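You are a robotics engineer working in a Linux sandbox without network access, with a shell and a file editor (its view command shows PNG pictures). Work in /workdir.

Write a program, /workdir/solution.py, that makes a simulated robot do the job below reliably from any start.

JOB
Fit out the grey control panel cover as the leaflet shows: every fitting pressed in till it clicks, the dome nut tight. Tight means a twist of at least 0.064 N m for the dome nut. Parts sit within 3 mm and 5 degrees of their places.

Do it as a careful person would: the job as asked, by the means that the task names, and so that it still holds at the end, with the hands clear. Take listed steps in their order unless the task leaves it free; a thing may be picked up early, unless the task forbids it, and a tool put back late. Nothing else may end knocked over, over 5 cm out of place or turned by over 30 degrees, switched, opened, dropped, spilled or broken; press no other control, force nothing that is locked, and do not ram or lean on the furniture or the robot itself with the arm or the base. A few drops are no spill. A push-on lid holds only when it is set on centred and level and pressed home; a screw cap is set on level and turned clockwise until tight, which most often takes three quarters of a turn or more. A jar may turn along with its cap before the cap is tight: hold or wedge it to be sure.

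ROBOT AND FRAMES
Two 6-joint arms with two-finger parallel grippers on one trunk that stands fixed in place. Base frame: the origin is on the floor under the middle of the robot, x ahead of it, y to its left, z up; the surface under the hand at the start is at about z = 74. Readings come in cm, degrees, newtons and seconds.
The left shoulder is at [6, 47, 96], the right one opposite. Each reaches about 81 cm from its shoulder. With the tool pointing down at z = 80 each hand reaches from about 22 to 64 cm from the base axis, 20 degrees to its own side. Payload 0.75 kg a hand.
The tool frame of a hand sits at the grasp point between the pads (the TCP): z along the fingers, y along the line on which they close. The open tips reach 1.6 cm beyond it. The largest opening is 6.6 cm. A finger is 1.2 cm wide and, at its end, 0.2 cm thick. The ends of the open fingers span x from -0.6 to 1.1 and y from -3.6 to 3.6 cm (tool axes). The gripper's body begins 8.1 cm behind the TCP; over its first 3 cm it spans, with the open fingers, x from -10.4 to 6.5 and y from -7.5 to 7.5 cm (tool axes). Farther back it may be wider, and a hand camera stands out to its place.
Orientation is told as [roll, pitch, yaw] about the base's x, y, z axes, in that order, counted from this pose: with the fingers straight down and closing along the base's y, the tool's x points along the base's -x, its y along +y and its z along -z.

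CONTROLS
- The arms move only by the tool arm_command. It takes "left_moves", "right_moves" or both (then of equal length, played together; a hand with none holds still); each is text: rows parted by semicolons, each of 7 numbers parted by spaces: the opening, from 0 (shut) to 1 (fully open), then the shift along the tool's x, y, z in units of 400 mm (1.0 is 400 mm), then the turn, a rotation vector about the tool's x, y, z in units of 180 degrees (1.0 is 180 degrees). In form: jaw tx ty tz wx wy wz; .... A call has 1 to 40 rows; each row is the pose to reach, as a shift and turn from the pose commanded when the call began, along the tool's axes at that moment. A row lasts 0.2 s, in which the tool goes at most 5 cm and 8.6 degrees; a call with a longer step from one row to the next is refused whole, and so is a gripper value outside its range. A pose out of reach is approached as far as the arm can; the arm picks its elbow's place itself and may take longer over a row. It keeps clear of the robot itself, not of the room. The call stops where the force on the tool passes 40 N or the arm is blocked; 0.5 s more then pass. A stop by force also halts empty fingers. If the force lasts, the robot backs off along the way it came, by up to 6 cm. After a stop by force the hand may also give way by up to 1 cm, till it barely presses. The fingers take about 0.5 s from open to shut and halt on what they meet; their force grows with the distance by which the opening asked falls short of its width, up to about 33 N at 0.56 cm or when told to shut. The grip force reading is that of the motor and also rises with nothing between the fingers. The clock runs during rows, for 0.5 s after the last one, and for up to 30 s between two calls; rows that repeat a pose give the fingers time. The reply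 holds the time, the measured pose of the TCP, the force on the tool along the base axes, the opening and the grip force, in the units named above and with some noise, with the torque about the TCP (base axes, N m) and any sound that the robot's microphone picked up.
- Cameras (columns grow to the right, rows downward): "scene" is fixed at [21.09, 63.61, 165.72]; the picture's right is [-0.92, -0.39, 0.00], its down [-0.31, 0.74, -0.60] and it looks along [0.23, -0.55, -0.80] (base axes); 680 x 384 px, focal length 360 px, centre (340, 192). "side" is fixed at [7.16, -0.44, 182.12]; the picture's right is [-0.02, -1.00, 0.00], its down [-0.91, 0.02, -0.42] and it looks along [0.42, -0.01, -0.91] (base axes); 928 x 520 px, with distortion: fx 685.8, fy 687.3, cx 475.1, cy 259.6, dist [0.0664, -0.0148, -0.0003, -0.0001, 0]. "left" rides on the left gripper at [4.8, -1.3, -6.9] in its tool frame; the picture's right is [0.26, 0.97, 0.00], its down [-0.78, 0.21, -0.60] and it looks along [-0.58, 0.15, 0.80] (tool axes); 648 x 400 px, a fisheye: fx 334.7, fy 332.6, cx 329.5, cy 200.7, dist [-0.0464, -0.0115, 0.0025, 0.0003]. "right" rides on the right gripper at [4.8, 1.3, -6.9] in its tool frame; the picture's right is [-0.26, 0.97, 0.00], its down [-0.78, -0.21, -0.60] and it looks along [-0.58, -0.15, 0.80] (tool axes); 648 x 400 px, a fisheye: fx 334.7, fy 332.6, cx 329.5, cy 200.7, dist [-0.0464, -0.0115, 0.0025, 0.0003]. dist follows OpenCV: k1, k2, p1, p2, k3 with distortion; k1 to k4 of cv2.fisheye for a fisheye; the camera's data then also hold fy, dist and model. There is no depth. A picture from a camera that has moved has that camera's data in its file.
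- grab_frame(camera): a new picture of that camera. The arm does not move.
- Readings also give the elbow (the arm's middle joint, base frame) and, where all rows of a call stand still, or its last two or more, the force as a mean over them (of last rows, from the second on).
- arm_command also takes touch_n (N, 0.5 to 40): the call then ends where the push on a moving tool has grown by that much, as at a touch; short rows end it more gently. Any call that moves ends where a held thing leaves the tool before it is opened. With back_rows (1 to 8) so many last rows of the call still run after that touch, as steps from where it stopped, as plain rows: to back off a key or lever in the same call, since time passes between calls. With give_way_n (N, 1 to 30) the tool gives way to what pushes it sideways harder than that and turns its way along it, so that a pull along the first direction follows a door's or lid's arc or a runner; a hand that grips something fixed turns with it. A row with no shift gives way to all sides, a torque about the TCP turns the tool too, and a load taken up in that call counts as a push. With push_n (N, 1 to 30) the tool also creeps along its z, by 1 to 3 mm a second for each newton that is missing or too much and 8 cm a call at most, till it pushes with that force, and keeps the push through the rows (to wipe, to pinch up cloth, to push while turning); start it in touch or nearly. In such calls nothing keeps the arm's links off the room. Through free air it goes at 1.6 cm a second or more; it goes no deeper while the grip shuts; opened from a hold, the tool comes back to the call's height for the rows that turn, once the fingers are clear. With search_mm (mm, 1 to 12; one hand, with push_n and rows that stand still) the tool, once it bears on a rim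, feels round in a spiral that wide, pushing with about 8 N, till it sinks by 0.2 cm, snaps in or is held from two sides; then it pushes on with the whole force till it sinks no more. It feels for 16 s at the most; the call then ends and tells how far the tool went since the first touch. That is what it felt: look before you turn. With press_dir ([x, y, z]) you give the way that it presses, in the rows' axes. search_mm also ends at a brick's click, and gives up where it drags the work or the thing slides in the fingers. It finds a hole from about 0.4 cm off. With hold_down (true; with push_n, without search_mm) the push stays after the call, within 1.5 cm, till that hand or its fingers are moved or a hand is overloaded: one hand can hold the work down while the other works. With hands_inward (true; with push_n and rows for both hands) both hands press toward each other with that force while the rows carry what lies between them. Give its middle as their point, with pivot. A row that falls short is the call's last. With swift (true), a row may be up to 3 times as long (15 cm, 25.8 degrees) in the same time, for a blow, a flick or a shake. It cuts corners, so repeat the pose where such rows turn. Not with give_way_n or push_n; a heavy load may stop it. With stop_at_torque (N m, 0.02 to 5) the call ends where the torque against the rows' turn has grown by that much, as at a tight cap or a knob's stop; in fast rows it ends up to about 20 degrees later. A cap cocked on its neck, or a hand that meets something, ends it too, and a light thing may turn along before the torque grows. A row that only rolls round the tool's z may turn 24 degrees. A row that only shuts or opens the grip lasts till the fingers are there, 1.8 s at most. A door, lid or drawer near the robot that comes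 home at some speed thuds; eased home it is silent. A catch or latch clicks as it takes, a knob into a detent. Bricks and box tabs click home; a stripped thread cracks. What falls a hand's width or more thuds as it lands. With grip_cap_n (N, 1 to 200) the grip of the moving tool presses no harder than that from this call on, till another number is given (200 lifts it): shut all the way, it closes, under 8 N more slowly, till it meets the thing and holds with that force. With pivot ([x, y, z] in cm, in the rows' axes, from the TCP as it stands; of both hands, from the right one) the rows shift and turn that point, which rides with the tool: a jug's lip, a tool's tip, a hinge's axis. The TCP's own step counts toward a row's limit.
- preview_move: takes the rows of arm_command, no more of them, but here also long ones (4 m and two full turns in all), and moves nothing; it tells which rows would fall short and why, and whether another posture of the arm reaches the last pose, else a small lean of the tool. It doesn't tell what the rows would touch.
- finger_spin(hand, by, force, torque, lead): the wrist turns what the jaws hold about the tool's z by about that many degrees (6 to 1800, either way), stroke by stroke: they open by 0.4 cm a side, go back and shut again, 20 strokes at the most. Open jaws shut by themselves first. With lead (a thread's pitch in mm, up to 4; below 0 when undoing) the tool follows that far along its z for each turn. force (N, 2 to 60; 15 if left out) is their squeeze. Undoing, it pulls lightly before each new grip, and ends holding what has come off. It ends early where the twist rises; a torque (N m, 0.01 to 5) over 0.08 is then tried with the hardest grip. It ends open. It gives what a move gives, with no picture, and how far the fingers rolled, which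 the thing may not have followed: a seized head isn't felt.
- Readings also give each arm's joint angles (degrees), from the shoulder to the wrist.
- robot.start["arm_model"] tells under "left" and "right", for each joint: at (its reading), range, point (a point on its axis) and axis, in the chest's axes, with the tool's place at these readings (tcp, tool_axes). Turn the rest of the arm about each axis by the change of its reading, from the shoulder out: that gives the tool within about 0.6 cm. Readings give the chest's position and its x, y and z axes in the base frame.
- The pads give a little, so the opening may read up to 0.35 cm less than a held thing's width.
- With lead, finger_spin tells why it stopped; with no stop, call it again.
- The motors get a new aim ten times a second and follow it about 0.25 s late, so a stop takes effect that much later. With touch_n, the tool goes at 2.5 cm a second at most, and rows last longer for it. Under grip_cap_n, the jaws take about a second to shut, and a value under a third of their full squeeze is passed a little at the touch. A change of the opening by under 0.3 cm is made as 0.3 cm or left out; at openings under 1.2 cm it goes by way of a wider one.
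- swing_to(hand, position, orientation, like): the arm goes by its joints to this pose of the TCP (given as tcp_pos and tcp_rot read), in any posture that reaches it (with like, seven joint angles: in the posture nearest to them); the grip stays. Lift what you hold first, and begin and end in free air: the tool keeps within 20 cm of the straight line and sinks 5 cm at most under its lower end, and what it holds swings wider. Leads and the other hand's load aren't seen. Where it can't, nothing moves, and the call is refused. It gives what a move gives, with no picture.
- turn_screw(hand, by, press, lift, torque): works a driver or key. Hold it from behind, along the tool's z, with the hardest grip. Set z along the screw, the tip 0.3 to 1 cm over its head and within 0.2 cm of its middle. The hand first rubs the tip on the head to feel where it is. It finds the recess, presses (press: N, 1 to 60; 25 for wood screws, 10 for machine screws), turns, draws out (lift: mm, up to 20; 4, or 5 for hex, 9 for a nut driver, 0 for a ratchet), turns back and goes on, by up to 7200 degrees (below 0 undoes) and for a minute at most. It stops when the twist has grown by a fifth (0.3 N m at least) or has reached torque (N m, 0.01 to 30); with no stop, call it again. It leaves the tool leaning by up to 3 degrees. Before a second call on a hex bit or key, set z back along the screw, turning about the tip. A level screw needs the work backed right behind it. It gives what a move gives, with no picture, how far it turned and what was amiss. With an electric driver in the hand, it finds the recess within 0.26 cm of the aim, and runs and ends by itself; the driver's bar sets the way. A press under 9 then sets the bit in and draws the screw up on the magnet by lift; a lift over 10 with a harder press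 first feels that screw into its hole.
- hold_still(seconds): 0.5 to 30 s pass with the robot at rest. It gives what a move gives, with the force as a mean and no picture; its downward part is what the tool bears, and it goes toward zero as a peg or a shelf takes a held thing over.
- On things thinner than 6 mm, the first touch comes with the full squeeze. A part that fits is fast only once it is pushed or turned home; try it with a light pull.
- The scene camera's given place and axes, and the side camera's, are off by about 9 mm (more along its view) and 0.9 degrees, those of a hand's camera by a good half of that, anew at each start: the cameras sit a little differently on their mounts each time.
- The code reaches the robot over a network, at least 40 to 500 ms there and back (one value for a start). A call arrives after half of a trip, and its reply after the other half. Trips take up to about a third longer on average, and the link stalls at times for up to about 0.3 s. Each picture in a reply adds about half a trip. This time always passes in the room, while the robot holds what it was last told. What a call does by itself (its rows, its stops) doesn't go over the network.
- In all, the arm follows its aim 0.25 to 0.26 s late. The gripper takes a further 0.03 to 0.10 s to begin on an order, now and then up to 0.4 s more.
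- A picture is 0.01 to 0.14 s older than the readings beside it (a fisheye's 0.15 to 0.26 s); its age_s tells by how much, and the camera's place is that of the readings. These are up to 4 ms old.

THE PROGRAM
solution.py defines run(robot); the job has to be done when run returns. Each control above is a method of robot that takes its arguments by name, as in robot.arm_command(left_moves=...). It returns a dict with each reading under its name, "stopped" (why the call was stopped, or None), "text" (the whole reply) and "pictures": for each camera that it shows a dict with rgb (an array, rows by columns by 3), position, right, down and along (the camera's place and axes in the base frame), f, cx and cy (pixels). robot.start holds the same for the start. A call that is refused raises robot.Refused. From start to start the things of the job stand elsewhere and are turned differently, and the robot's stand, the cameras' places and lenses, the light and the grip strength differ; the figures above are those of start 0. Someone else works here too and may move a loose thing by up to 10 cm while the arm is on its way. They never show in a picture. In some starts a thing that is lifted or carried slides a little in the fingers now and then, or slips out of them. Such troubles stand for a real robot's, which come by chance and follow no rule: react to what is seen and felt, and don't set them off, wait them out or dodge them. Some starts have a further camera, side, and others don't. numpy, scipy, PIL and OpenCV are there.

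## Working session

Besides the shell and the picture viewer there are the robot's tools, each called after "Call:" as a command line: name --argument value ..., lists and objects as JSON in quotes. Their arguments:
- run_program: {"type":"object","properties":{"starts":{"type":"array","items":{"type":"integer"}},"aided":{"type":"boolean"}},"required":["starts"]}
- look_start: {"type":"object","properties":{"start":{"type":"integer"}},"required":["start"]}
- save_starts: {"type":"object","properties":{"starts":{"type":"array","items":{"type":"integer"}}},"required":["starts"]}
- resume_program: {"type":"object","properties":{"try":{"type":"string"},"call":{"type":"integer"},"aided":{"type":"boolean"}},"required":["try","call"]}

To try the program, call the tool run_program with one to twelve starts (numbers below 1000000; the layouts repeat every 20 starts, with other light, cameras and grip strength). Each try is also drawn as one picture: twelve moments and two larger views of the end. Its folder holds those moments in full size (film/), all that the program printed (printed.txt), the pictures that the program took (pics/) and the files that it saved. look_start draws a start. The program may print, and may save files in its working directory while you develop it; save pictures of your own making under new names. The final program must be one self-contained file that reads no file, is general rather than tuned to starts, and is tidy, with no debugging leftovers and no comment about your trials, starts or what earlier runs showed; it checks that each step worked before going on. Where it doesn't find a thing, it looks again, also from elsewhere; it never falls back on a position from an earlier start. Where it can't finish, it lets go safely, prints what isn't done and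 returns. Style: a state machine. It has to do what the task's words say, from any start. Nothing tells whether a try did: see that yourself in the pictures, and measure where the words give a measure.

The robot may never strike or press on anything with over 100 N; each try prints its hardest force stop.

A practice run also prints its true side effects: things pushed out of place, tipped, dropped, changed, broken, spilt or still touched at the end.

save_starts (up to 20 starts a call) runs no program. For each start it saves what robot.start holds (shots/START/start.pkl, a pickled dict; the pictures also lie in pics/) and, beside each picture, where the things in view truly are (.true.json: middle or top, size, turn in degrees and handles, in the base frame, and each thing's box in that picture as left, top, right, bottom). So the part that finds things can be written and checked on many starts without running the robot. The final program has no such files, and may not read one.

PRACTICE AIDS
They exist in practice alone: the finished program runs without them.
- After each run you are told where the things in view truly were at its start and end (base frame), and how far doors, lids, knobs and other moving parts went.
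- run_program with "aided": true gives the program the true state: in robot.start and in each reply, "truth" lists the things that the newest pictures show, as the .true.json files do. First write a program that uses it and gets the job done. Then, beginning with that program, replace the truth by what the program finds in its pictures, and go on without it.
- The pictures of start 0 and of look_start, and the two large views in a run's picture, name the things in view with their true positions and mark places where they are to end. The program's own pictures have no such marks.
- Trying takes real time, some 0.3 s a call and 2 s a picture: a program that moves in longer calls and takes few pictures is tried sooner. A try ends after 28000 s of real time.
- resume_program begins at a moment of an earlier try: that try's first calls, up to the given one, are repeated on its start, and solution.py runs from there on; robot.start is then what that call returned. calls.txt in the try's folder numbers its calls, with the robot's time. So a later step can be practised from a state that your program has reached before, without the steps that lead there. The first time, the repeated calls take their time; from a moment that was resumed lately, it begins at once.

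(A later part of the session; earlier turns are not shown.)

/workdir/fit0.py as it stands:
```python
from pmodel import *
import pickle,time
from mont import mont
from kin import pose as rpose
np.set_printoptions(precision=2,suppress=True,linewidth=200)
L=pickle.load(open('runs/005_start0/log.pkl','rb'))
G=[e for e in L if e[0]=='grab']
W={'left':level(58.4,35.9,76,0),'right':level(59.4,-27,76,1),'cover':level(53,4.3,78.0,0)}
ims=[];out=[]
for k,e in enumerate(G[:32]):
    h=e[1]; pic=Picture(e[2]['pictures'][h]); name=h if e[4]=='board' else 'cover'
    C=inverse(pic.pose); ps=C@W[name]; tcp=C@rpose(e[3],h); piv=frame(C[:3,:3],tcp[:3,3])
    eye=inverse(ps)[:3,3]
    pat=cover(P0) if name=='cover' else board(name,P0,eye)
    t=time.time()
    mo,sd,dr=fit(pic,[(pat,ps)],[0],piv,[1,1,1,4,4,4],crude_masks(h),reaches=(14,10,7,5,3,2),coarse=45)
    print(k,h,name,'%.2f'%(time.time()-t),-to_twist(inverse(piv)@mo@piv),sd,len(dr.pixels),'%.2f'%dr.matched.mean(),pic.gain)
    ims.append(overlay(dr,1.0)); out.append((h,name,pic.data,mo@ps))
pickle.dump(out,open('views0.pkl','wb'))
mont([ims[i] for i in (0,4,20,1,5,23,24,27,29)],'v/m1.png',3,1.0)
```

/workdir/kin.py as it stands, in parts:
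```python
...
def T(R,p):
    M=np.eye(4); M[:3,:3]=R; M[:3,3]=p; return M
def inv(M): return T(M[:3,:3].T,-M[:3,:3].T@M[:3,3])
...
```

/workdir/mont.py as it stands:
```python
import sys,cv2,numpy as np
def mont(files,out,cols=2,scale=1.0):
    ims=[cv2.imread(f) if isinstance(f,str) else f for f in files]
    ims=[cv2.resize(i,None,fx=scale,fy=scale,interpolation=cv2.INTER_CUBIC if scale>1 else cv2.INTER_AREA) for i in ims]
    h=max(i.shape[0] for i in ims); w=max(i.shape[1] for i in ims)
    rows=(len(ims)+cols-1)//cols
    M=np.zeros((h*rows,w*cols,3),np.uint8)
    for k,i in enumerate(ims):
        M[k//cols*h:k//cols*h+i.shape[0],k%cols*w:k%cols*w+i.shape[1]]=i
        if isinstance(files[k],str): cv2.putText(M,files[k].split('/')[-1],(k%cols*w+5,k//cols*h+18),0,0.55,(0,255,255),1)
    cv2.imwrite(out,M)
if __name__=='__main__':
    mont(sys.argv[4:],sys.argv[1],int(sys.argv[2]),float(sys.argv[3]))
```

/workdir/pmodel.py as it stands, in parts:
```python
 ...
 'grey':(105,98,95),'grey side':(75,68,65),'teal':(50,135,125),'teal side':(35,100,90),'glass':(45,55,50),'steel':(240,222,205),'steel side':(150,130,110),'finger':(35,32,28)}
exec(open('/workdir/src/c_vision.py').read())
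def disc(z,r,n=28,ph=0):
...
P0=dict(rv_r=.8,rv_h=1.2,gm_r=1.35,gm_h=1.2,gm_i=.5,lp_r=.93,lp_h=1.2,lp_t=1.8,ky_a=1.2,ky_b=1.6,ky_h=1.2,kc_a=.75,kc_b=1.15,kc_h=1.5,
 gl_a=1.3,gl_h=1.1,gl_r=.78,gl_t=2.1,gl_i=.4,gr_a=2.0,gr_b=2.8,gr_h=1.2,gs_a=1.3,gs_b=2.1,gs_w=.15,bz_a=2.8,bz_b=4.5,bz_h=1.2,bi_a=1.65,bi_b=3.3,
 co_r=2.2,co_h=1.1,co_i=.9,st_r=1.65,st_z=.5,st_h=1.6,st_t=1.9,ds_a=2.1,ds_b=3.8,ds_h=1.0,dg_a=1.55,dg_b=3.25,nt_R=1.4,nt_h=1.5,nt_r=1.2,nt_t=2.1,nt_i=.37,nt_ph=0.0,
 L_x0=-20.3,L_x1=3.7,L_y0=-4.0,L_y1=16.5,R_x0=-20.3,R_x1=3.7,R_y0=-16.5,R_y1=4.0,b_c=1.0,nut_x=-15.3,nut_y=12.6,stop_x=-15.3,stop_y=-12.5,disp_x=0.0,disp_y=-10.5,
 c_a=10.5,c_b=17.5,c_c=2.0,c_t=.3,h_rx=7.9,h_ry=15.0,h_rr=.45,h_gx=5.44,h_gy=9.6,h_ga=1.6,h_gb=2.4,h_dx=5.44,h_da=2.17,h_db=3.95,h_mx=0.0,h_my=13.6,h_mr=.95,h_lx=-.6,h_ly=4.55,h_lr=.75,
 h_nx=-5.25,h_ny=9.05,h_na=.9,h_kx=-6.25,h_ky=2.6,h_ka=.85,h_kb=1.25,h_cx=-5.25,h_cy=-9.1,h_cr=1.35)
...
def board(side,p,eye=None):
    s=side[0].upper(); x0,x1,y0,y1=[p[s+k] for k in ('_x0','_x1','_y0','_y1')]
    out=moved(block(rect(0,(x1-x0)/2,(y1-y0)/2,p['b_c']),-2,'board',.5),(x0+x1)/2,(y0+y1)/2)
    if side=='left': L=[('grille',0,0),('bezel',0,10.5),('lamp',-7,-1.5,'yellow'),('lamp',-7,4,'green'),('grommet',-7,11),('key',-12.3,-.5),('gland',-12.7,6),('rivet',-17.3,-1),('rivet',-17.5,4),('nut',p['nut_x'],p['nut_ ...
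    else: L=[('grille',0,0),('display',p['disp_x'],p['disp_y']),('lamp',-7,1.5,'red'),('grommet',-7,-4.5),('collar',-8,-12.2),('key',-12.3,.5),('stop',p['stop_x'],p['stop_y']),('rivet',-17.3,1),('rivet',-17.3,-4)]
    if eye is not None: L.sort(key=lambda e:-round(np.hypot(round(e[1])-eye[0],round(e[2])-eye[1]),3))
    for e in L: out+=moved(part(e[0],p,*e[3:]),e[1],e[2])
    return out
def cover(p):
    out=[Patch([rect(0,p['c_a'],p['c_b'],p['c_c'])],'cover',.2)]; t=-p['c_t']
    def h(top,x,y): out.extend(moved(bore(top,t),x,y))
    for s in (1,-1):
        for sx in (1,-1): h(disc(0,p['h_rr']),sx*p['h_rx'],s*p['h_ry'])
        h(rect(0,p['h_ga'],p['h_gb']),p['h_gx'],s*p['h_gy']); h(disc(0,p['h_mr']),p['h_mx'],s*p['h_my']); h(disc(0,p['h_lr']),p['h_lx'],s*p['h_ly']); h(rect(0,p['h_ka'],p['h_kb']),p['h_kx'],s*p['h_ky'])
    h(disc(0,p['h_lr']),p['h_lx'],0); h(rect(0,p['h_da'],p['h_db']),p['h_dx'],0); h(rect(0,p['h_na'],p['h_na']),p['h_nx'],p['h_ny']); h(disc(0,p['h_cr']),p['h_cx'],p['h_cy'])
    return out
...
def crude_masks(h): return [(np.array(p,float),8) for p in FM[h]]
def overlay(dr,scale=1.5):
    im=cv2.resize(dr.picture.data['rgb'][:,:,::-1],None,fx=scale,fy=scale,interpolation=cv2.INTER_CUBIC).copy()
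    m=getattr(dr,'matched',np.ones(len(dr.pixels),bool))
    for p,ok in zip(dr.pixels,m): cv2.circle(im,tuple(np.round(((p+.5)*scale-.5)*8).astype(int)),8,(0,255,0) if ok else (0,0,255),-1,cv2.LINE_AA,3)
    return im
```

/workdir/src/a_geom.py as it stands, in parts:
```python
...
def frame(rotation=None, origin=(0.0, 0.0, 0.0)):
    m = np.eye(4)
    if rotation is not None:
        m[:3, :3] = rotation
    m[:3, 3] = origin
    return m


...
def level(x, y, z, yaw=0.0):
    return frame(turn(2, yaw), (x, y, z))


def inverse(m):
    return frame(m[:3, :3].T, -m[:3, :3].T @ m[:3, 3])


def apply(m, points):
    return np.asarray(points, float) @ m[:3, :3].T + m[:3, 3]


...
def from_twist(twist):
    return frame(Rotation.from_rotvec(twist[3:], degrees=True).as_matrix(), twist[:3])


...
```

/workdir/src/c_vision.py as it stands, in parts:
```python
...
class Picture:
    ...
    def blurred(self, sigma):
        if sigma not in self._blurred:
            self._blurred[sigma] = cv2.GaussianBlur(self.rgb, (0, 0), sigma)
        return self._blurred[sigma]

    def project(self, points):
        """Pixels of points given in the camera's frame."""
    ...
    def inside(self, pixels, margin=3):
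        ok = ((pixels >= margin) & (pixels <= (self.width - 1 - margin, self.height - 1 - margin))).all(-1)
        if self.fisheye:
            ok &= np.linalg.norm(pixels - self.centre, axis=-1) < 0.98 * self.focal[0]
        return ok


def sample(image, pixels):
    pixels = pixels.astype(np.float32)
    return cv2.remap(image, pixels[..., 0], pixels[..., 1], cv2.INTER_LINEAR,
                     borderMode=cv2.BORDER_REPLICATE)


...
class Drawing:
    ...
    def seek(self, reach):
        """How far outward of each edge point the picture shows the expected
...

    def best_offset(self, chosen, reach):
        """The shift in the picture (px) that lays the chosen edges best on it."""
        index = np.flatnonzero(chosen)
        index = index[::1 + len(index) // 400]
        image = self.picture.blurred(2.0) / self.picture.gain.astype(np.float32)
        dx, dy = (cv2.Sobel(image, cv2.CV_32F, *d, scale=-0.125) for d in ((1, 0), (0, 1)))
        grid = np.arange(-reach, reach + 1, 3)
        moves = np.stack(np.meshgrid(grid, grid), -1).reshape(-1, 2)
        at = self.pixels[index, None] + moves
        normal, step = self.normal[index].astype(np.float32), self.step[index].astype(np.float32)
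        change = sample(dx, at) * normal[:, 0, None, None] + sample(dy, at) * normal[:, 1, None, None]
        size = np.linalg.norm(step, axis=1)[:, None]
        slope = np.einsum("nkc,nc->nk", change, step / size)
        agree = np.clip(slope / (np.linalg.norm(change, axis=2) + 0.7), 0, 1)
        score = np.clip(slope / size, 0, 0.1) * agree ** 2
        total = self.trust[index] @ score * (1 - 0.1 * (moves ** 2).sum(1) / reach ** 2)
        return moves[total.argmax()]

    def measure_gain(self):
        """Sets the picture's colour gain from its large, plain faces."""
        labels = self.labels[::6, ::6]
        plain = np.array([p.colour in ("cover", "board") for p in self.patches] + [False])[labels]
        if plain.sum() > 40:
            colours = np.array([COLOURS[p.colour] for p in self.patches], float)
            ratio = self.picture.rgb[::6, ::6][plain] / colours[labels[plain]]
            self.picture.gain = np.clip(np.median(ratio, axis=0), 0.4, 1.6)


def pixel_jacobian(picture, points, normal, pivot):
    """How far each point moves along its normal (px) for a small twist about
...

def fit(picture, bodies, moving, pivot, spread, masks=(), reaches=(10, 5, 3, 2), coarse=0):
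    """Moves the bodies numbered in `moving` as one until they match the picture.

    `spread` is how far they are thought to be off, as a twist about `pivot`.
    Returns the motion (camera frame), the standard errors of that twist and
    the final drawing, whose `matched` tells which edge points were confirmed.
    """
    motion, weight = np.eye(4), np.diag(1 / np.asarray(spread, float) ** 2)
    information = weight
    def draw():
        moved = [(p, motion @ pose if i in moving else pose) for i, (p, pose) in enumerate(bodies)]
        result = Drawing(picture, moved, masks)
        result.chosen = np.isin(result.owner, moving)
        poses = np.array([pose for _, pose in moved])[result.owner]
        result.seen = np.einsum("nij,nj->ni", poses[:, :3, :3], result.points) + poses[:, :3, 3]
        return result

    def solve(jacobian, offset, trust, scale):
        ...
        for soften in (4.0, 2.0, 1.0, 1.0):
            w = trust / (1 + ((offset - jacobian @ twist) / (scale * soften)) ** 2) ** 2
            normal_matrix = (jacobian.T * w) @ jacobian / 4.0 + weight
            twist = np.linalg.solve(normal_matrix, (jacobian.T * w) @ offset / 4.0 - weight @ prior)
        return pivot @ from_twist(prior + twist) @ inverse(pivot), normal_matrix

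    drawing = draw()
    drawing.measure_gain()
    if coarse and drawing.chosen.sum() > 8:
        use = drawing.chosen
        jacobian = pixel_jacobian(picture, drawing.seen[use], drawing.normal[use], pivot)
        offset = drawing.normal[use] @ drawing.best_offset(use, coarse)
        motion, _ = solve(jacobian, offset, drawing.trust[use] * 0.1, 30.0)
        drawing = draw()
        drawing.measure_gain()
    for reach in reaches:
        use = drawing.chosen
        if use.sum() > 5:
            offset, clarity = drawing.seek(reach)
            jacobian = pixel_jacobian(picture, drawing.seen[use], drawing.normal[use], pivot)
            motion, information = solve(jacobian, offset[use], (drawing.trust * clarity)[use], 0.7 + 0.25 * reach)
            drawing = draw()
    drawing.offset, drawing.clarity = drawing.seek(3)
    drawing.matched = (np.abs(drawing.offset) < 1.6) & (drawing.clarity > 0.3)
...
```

View /workdir/v/m1.png

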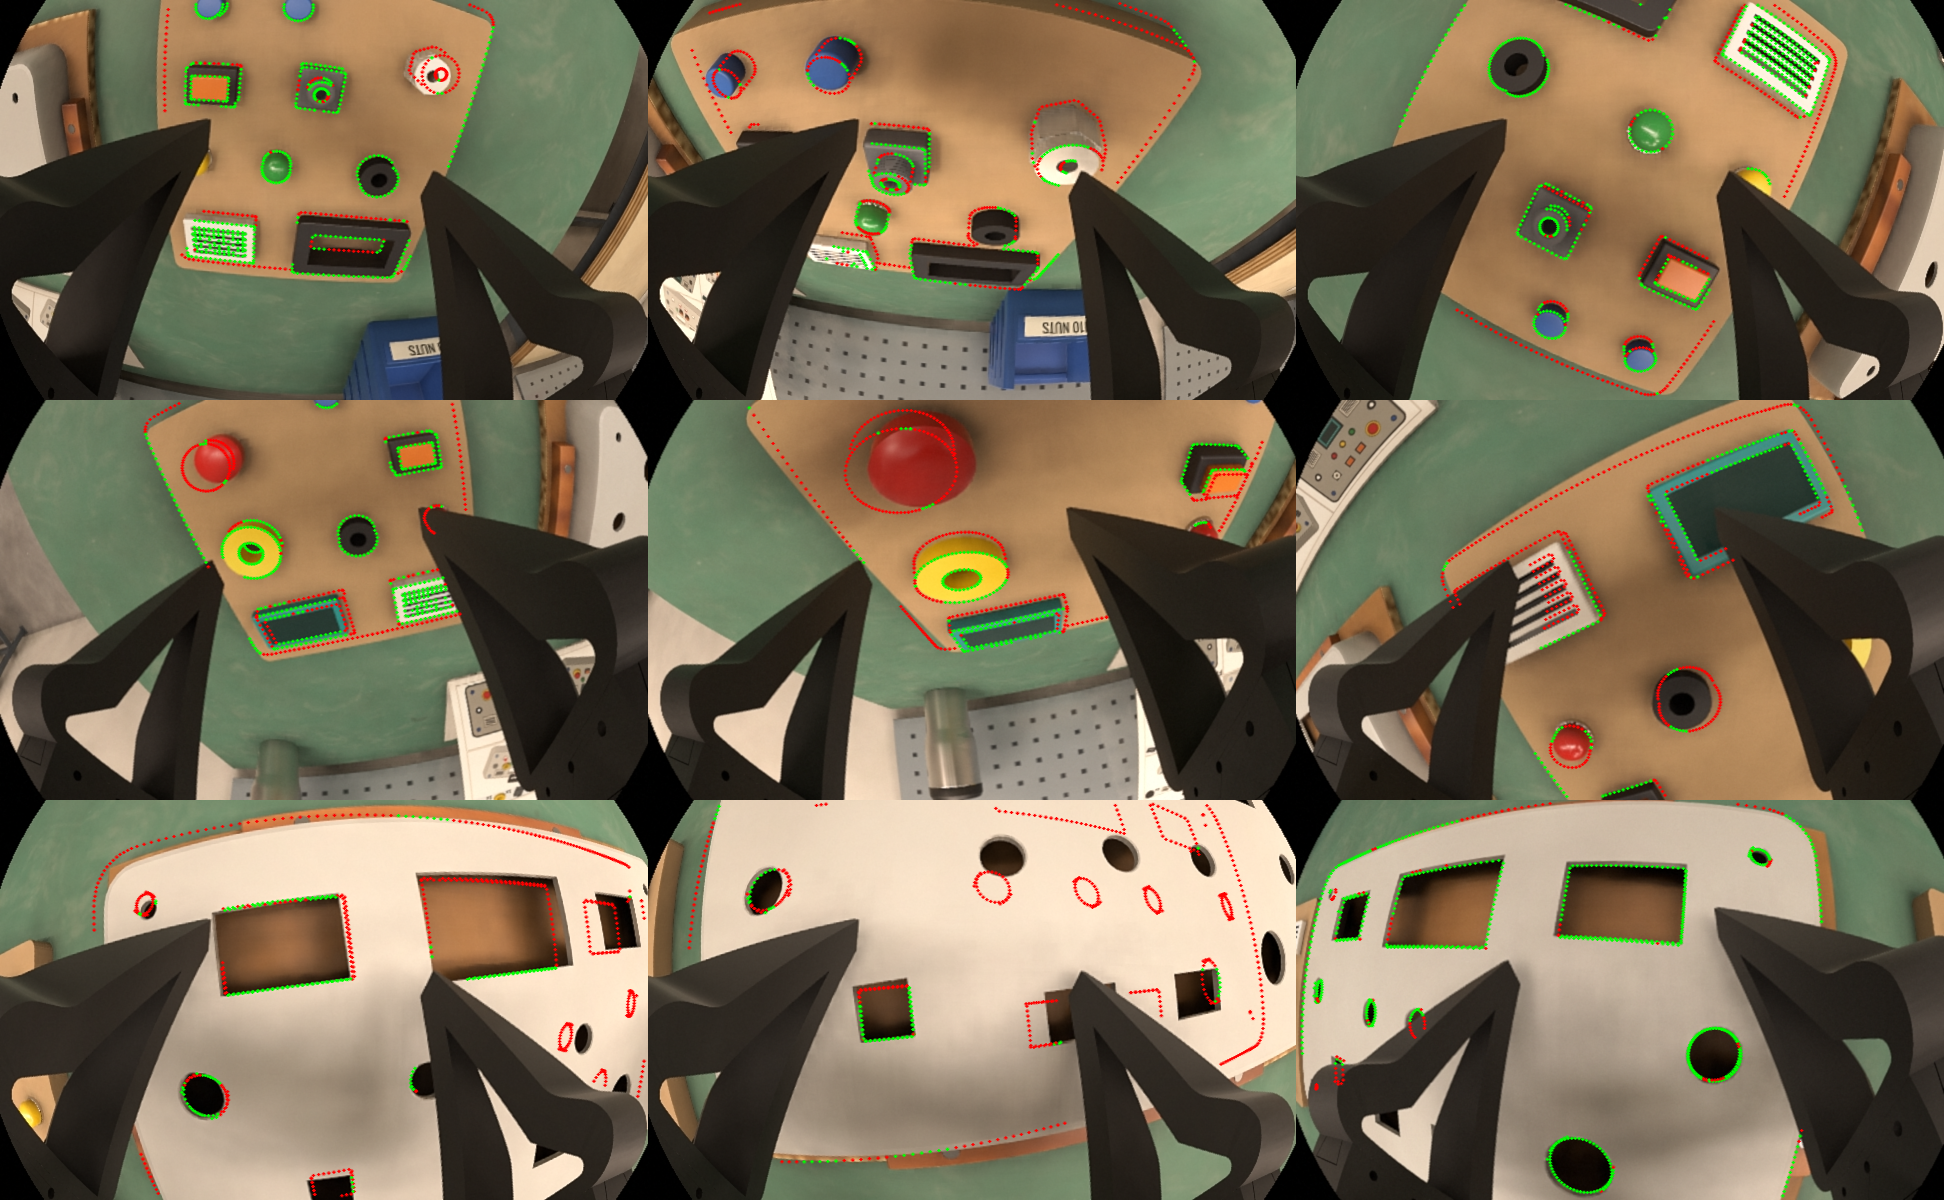

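```bash
cd /workdir; python3 - <<'EOF'
import re
s=open('src/c_vision.py').read()
a=s.index('    def best_offset'); b=s.index('    def measure_gain')
s=s[:a]+'''    def search(self, pivot, spread):
        """The twist about the pivot that lays the chosen edges best on the
        picture. Each small group of edge points scores every shift nearby;
        twists drawn at random, ever nearer the best, collect those scores."""
        index = np.flatnonzero(self.chosen)
        index = index[::1 + len(index) // 450]
        cell = np.floor(self.pixels[index] / 70).astype(int) @ (1, 100)
        _, group = np.unique(cell, return_inverse=True)
        member = (group == np.arange(group.max() + 1)[:, None]).astype(np.float32)
        middles = member @ self.seen[index] / member.sum(1)[:, None]
        across = [pixel_jacobian(self.picture, middles, np.array(d, float), pivot) for d in ((1, 0), (0, 1))]
        size_px = np.median(np.linalg.norm(np.hstack(across) * np.tile(spread, 2), axis=1))
        pitch = 2 if size_px < 12 else 3 if size_px < 30 else 4
        half = int(np.clip(2.2 * size_px / pitch, 5, 22))
        image = self.picture.blurred(0.7 * pitch) / self.picture.gain.astype(np.float32)
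        dx, dy = (cv2.Sobel(image, cv2.CV_32F, *d, scale=-0.125) for d in ((1, 0), (0, 1)))
        grid = np.arange(-half, half + 1) * pitch
        at = self.pixels[index, None] + np.stack(np.meshgrid(grid, grid), -1).reshape(-1, 2)
        normal, step = self.normal[index].astype(np.float32), self.step[index].astype(np.float32)
        change = sample(dx, at) * normal[:, 0, None, None] + sample(dy, at) * normal[:, 1, None, None]
        size = np.linalg.norm(step, axis=1)[:, None]
        slope = np.einsum("nkc,nc->nk", change, step / size)
        agree = np.clip(slope / (np.sqrt((change * change).sum(2)) + 0.6), 0, 1)
        score = np.clip(slope / size * pitch / 0.25, 0, 1) * agree ** 2 * self.picture.inside(at, 0)
        maps = ((member * self.trust[index]) @ score).reshape(-1, len(grid), len(grid)).astype(np.float32)
        rng = np.random.default_rng(0)
        best, rows = np.zeros((1, 6)), np.arange(len(maps))
        for blur, scatter, count in ((1.6, 1.0, 30000), (1.0, 0.35, 15000), (0.6, 0.15, 6000), (0.3, 0.06, 3000)):
            soft = np.pad([cv2.GaussianBlur(m, (0, 0), blur) for m in maps], ((0, 0), (1, 1), (1, 1)))
            twists = np.vstack([best, best[rng.integers(len(best), size=count)]
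                                + rng.normal(size=(count, 6)) * scatter * np.asarray(spread)])
            u, v = ((twists @ j.T / pitch + half + 1.5).astype(int).clip(0, 2 * half + 2) for j in across)
            total = soft[rows, v, u].sum(1) * (1 - 0.008 * ((twists / spread) ** 2).sum(1))
            best = twists[np.argsort(-total)[:40]]
        return best[0]

'''+s[b:]
a=s.index('    if coarse and drawing'); b=s.index('    for reach in reaches')
s=s[:a]+'''    if coarse and drawing.chosen.sum() > 8:
        motion = pivot @ from_twist(drawing.search(pivot, spread)) @ inverse(pivot)
        drawing = draw()
        drawing.measure_gain()
'''+s[b:]
s=s.replace('coarse=0)','coarse=False)')
open('src/c_vision.py','w').write(s)
s=open('fit0.py').read().replace('coarse=45','coarse=True').replace('level(53,4.3,78.0,0)','level(53.0,5.0,78.6,0)')
open('fit0.py','w').write(s)
s=open('pmodel.py').read().replace('stop_x=-15.3,stop_y=-12.5','stop_x=-15.5,stop_y=-11.9').replace('nut_x=-15.3,nut_y=12.6','nut_x=-15.0,nut_y=12.3').replace('L_y0=-4.0','L_y0=-4.4').replace('R_y1=4.0','R_y1=4.4').replace('_x1=3.7','_x1=4.0').replace('disp_y=-10.5','disp_y=-10.7')
open('pmodel.py','w').write(s)
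EOF
cat > ba.py <<'EOF'
from pmodel import *
import pickle,sys,json
from mont import mont
from scipy.optimize import least_squares
np.set_printoptions(precision=2,suppress=True,linewidth=200)
def ba(views,build,P,keys,rounds=(8,6,4,3,2,2),masks=lambda v:crude_masks(v[0]),sig=0.3,posefree=True):
    pics=[Picture(v[2]) for v in views]; poses=[v[3].copy() for v in views]
    for reach in rounds:
        H=np.eye(len(keys))/sig**2*0.3; g=np.zeros(len(keys)); per=[]; stats=[]
        for k,v in enumerate(views):
            pic=pics[k]; eye=inverse(poses[k])[:3,3]; pat=build(v,P,eye)
            piv=frame(poses[k][:3,:3],(0,0,11))
            mo,sd,dr=fit(pic,[(pat,poses[k])],[0],piv,[.5,.5,.5,3,3,3],masks(v),reaches=(reach,reach) if posefree else ())
            poses[k]=mo@poses[k]; off,cl=dr.seek(reach)
            def pts(pat):
                out=np.zeros((len(dr.label),3))
                for l in np.unique(dr.label):
                    m=dr.label==l; s=dr.source[m]; sh=np.array(pat[l-1].shapes); n=s[:,0].astype(int)
                    out[m]=sh[n,s[:,1].astype(int)]*(1-s[:,3:])+sh[n,s[:,2].astype(int)]*s[:,3:]
                return out
            base=pic.project(apply(poses[k],pts(pat))); Jp=np.zeros((len(off),len(keys)))
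            for j,key in enumerate(keys):
                Q=dict(P); Q[key]+=1e-3
                Jp[:,j]=((pic.project(apply(poses[k],pts(build(v,Q,eye))))-base)*dr.normal).sum(1)*1e3
            Jt=pixel_jacobian(pic,dr.seen,dr.normal,piv)
            w=dr.trust*cl/(1+(off/(0.7+0.5*reach))**2)**2
            A=(Jt.T*w)@Jt+np.eye(6)*(1e-3 if posefree else 1e9); B=(Jt.T*w)@Jp; a=(Jt.T*w)@off
            H+=(Jp.T*w)@Jp-B.T@np.linalg.solve(A,B); g+=(Jp.T*w)@off-B.T@np.linalg.solve(A,a); per.append((A,B,a,piv)); stats.append(dr.matched.mean())
        d=np.linalg.solve(H,g)
        for j,key in enumerate(keys): P[key]+=d[j]
        for k,(A,B,a,piv) in enumerate(per): poses[k]=piv@from_twist(np.linalg.solve(A,a-B@d))@inverse(piv)@poses[k]
        print(reach,np.array(stats),flush=True)
    sd=np.sqrt(np.diag(np.linalg.inv(H)))
    print(' '.join('%s=%.3f%s'%(k,P[k],'?' if s>.03 else '') for k,s in zip(keys,sd)))
    drs=[fit(pics[k],[(build(v,P,inverse(poses[k])[:3,3]),poses[k])],[0],np.eye(4),[1]*6,masks(v),reaches=())[2] for k,v in enumerate(views)]
    return poses,drs
def colours(drs):
    C={}
    for dr in drs:
        lab=dr.labels; er=(cv2.erode(lab.astype(np.float32),np.ones((5,5)))==cv2.dilate(lab.astype(np.float32),np.ones((5,5))))
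        yy,xx=np.mgrid[:lab.shape[0],:lab.shape[1]]; er&=dr.picture.inside(np.stack([xx,yy],-1))
        for l in np.unique(lab[er]):
            if l>=0: C.setdefault(dr.patches[l].colour,[]).append(np.median(dr.picture.rgb[er&(lab==l)],0)/dr.picture.gain)
    return {k:tuple(int(x) for x in np.median(v,0)) for k,v in C.items()}
if __name__=='__main__':
    V=pickle.load(open('views0.pkl','rb')); P=dict(P0)
    vb=[v for v in V if v[1]!='cover']; vc=[v for v in V if v[1]=='cover']
    keys=[k for k in P if not k.startswith(('c_','h_'))]
    pb,db=ba(vb,lambda v,P,e:board(v[1],P,e),P,keys,rounds=(10,8,6,4,3,2))
    keys=[k for k in P if k.startswith(('c_','h_')) and k not in('h_mx','h_my')]
    pc,dc=ba(vc,lambda v,P,e:cover(P),P,keys,rounds=(6,4,3,2))
    json.dump(P,open('P.json','w')); print(colours(db+dc))
    pickle.dump([(v[0],v[1],v[2],p) for v,p in zip(vb+vc,pb+pc)],open('views1.pkl','wb'))
    d=db+dc
    mont([overlay(d[i],1.0) for i in (14,4,22,3,5,23,24,27,29)],'v/m1.png',3,1.0)
EOF
python3 fit0.py | cut -c1-70,102-112 | paste - - ; time python3 ba.py
```

```text
0 left left 0.27 [-0.15  0.49 -0.2   4.82  0.91 -5.13] [0.05 0.07 0.06 0.89 0.86]	1 right right 0.32 [ 0.21  0.17  0.73  1.54 -2.19  1.22] [0.07 0.11 0.85 0.84 0.8
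2 left left 0.31 [ 0.31 -0.32 -0.29  5.42  0.09 -5.95] [0.02 0.02 0.02 0.81 0.77]	3 right right 0.28 [-0.89  1.4   0.96  2.02 -0.92  1.93] [0.03 0.03 0.9  0.89 0.8
4 left left 0.24 [ 0.   -0.63 -0.39  4.05  1.39 -6.78] [0.03 0.03 0.03 0.86 0.83]	5 right right 0.24 [-0.63  0.99  1.16  0.16 -1.31  4.04] [0.03 0.03 0.88 0.87 0.8
6 left left 0.28 [ 0.25 -0.36 -0.34  4.62  0.36 -5.8 ] [0.03 0.02 0.03 0.79 0.75]	7 right right 0.20 [-0.47  1.13  0.88  1.41 -2.06  1.97] [0.04 0.03 0.86 0.85 0.8
8 left left 0.24 [ 0.03 -0.57 -0.41  5.    0.79 -5.73] [0.02 0.02 0.02 0.82 0.79]	9 right right 0.27 [-0.27  0.93  0.88  0.54 -1.64  1.07] [0.03 0.04 0.76 0.74 0.7
10 left left 0.22 [-0.27 -0.54 -0.69  3.83  0.56 -5.62] [0.02 0.02 0.03 0.93 0.9 	11 right right 0.19 [-0.74  0.16  0.5  -1.59 -3.91 -1.34] [0.02 0.03 0.77 0.76 0.
12 left left 0.17 [-0.22 -0.65 -0.72  4.25  1.07 -6.67] [0.01 0.02 0.05 0.84 0.8 	13 right right 0.20 [-0.26  0.11  0.42 -1.87 -1.    1.21] [0.02 0.03 0.82 0.8  0.
14 left left 0.17 [-0.31 -0.74 -0.62  2.41  1.19 -7.03] [0.02 0.02 0.05 0.84 0.8 	15 right right 0.26 [-0.49 -0.3   0.29 -1.03 -2.92  0.64] [0.04 0.03 0.76 0.75 0.
16 left left 0.26 [ 0.4   0.35 -0.23  3.5   0.82 -5.9 ] [0.03 0.06 0.03 0.93 0.9 	17 right right 0.21 [-0.37  0.3   0.64  1.28 -2.47  0.77] [0.04 0.05 0.84 0.83 0.
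18 left left 0.26 [ 0.34 -0.32 -0.16  5.76  1.73 -5.9 ] [0.04 0.04 0.0  0.99 0.96	19 right right 0.22 [-0.29  0.13  0.86 -2.37 -2.95  0.7 ] [0.06 0.05 0.78 0.77 0.
20 left left 0.24 [ 0.93 -0.6   0.13  4.63  0.65 -5.46] [0.03 0.03 0.09 0.89 0.86	21 right right 0.19 [-0.8   0.56  0.59  2.07 -1.36  2.31] [0.04 0.05 0.91 0.9  0.
22 left left 0.19 [ 0.75 -0.78  0.11  5.56  0.4  -4.94] [0.03 0.04 0.08 0.86 0.83	23 right right 0.15 [-0.49  1.12  0.4  -2.18 -0.23  2.17] [0.06 0.04 0.86 0.85 0.
24 left cover 0.20 [ 0.07 -1.01 -0.83  6.3  -0.09 -4.73] [0.02 0.02 0.06 1.05 1.0	25 right cover 0.18 [-1.23  0.3   0.26  1.16 -1.93  2.3 ] [0.07 0.03 0.01 1.02 1.
26 left cover 0.19 [-0.05 -1.11 -0.39  5.6  -2.73 -4.39] [0.02 0.01 0.98 0.97 0.9	27 left cover 0.19 [ 0.06 -1.05 -0.57  5.2  -3.28 -5.19] [0.02 0.01 0.13 1.13 1.1
28 left cover 0.22 [ 0.04 -0.94 -0.52  5.72 -2.76 -4.22] [0.05 0.03 0.04 1.04 1.0	29 right cover 0.25 [-1.29  0.38  0.2   1.02 -1.3   2.59] [0.02 0.01 0.92 0.92 0.
30 right cover 0.22 [-1.46  0.43 -0.19  1.06 -4.52  2.72] [0.02 0.01 0.01 1.02 1.	31 right cover 0.22 [-1.21  0.3   0.21  1.25 -1.69  2.43] [0.06 0.04 0.02 1.03 1.
10 [0.76 0.69 0.5  0.47 0.54 0.55 0.62 0.63 0.55 0.51 0.74 0.63 0.51 0.46 0.47 0.36 0.69 0.62 0.62 0.64 0.71 0.71 0.64 0.42]
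8 [0.93 0.93 0.9  0.89 0.88 0.87 0.91 0.92 0.84 0.9  0.88 0.89 0.83 0.88 0.89 0.77 0.95 0.95 0.9  0.9  0.94 0.88 0.89 0.85]Traceback (most recent call last):
  File "/workdir/ba.py", line 49, in <module>
    pb,db=ba(vb,lambda v,P,e:board(v[1],P,e),P,keys,rounds=(10,8,6,4,3,2))
          ~~^^^^^^^^^^^^^^^^^^^^^^^^^^^^^^^^^^^^^^^^^^^^^^^^^^^^^^^^^^^^^^
  File "/workdir/ba.py", line 24, in ba
    Jp[:,j]=((pic.project(apply(poses[k],pts(build(v,Q,eye))))-base)*dr.normal).sum(1)*1e3
                                         ~~~^^^^^^^^^^^^^^^^
  File "/workdir/ba.py", line 19, in pts
    out[m]=sh[n,s[:,1].astype(int)]*(1-s[:,3:])+sh[n,s[:,2].astype(int)]*s[:,3:]
           ~~^^^^^^^^^^^^^^^^^^^^^^
IndexError: index 34 is out of bounds for axis 1 with size 28

real	0m10.892s
user	0m17.421s
sys	0m0.408s
```

```bash
cd /workdir; python3 - <<'EOF'
s=open('pmodel.py').read().replace("np.hypot(round(e[1])-eye[0],round(e[2])-eye[1])","np.hypot(*(np.array({'nut':(-15,12.3),'stop':(-15.5,-11.9),'display':(0,-10.7)}.get(e[0],e[1:3]))-eye[:2]))")
open('pmodel.py','w').write(s)
EOF
export OMP_NUM_THREADS=1; time python3 ba.py
```

```text
10 [0.76 0.69 0.5  0.47 0.54 0.55 0.62 0.63 0.55 0.51 0.74 0.63 0.51 0.46 0.47 0.36 0.69 0.62 0.62 0.64 0.71 0.71 0.64 0.42]
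8 [0.93 0.93 0.9  0.89 0.88 0.87 0.91 0.92 0.84 0.9  0.88 0.89 0.83 0.88 0.89 0.77 0.95 0.95 0.9  0.9  0.94 0.88 0.89 0.85]
6 [0.93 0.93 0.94 0.9  0.91 0.9  0.91 0.92 0.86 0.92 0.88 0.96 0.84 0.9  0.91 0.77 0.96 0.95 0.91 0.9  0.95 0.89 0.9  0.91]
4 [0.93 0.93 0.94 0.9  0.9  0.9  0.92 0.92 0.86 0.91 0.87 0.96 0.84 0.9  0.9  0.77 0.96 0.95 0.91 0.9  0.95 0.89 0.9  0.92]
3 [0.93 0.92 0.95 0.89 0.9  0.9  0.92 0.92 0.86 0.89 0.85 0.96 0.85 0.9  0.89 0.77 0.96 0.96 0.91 0.9  0.94 0.87 0.9  0.92]
2 [0.93 0.93 0.95 0.9  0.9  0.9  0.92 0.91 0.86 0.87 0.83 0.96 0.85 0.9  0.9  0.77 0.96 0.95 0.91 0.91 0.94 0.87 0.9  0.91]
rv_r=0.773 rv_h=0.946 gm_r=1.345 gm_h=0.977 gm_i=0.500? lp_r=0.935 lp_h=0.885 lp_t=1.661 ky_a=1.164 ky_b=1.551 ky_h=0.889 kc_a=0.734 kc_b=1.120 kc_h=1.277 gl_a=1.271 gl_h=0.920 gl_r=0.799 gl_t=1.822 gl_i=0.365 gr_a=2.000 gr_b=2.768 gr_h=0.933 gs_a=1.334 gs_b=2.182 gs_w=0.140 bz_a=2.776 bz_b=4.480 bz_h=0.955 bi_a=1.592 bi_b=3.192 co_r=2.186 co_h=0.876 co_i=0.923 st_r=1.587 st_z=0.304? st_h=1.499 st_t=1.900? ds_a=2.075 ds_b=3.749 ds_h=0.900 dg_a=1.485 dg_b=3.208 nt_R=1.370 nt_h=0.669? nt_r=1.151 nt_t=1.800 nt_i=0.381 nt_ph=0.006 L_x0=-19.687 L_x1=4.636 L_y0=-4.447 L_y1=16.467 R_x0=-19.686 R_x1=4.616 R_y0=-16.467 R_y1=4.470 b_c=0.787? nut_x=-14.987 nut_y=12.199 stop_x=-15.490 stop_y=-11.498 disp_x=0.018 disp_y=-10.988
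6 [0.7  0.75 0.88 0.88 0.86 0.86 0.7  0.88]
4 [0.89 0.87 0.81 0.79 0.97 0.83 0.89 0.96]
3 [0.95 0.88 0.9  0.98 0.99 0.91 0.97 0.97]
2 [0.94 0.88 0.96 0.99 0.99 0.91 0.97 0.97]
c_a=10.339 c_b=17.417 c_c=1.726? c_t=0.000 h_rx=7.840 h_ry=14.912 h_rr=0.396 h_gx=5.358 h_gy=9.595 h_ga=1.533 h_gb=2.436 h_dx=5.353 h_da=2.124 h_db=3.962 h_mr=0.968 h_lx=-0.601 h_ly=4.533 h_lr=0.773 h_nx=-5.231 h_ny=9.085 h_na=0.920 h_kx=-6.227 h_ky=2.623 h_ka=0.866 h_kb=1.277 h_cx=-5.229 h_cy=-9.077 h_cr=1.365
{'table': (124, 143, 116), 'board': (196, 150, 105), 'black side': (38, 29, 23), 'black': (70, 61, 57), 'board side': (99, 77, 56), 'white side': (181, 154, 129), 'white': (283, 278, 264), 'green': (70, 143, 63), 'steel side': (149, 126, 103), 'steel': (279, 254, 227), 'orange': (265, 156, 67), 'grey': (119, 112, 108), 'blue': (93, 124, 190), 'teal side': (48, 89, 78), 'teal': (69, 166, 159), 'glass': (53, 71, 64), 'yellow side': (170, 120, 9), 'yellow': (269, 211, 43), 'dark': (35, 22, 12), 'red': (202, 53, 41), 'red side': (116, 43, 25), 'grey side': (64, 56, 51), 'orange side': (137, 61, 11), 'blue side': (39, 43, 60), 'cover': (215, 195, 175)}
real	0m23.043s
user	0m22.399s
sys	0m0.624s
```

View /workdir/v/m1.png

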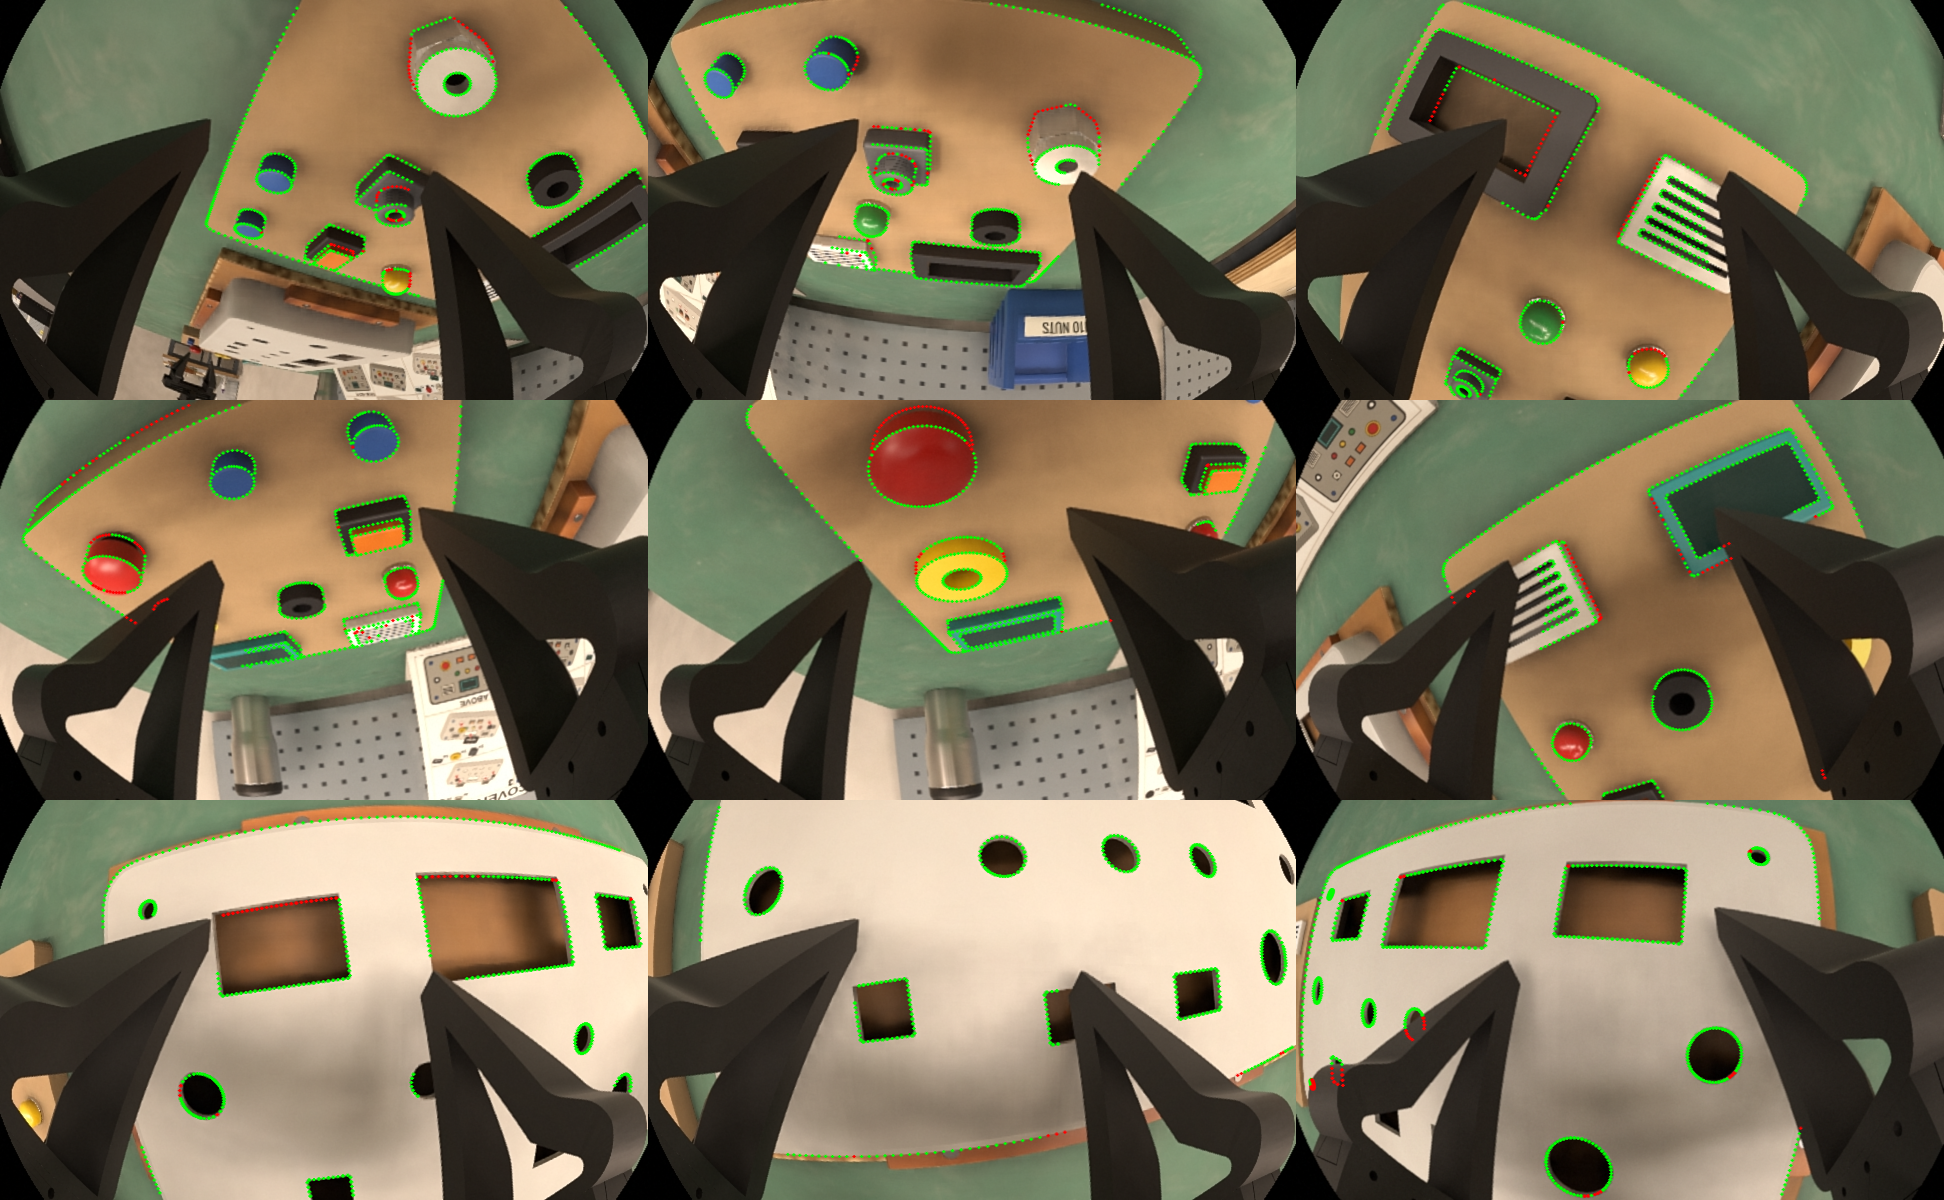

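```bash
cd /workdir; python3 -c "
from dev import *
import cv2
from mont import mont
L=pickle.load(open('runs/005_start0/log.pkl','rb'))
G=[e for e in L if e[0]=='grab']
ims=[]
for k in (40,46):
    e=G[k]; im=e[2]['pictures'][e[1]]['rgb'][:,:,::-1]; im=cv2.resize((255*(im/255.)**0.45).astype(np.uint8),None,fx=1.5,fy=1.5,interpolation=cv2.INTER_CUBIC)
    for x in range(0,648,50):
        for y in range(0,400,50): cv2.circle(im,(int(x*1.5),int(y*1.5)),1,(0,0,255),-1)
        cv2.putText(im,str(x),(int(x*1.5),12),0,0.4,(0,0,255))
    for y in range(50,400,50): cv2.putText(im,str(y),(0,int(y*1.5)),0,0.4,(0,0,255))
    ims.append(im)
print([(G[k][1],G[k][3][G[k][1]+'_gripper_width']) for k in range(40,52)])
e=G[32]; a=cv2.resize(e[2]['pictures'][e[1]]['rgb'][285:400,330:470,::-1],None,fx=5,fy=5,interpolation=cv2.INTER_CUBIC)
e=G[36]; b=cv2.resize(e[2]['pictures'][e[1]]['rgb'][285:400,310:450,::-1],None,fx=5,fy=5,interpolation=cv2.INTER_CUBIC)
mont(ims+[a,b],'v/m1.png',2,1.0)
"
```

```text
[('left', 6.59), ('right', 6.59), ('left', 5.29), ('right', 5.29), ('left', 3.99), ('right', 3.99), ('left', 2.69), ('right', 2.6), ('left', 1.28), ('right', 1.3), ('left', 0.0), ('right', 0.0)]
```

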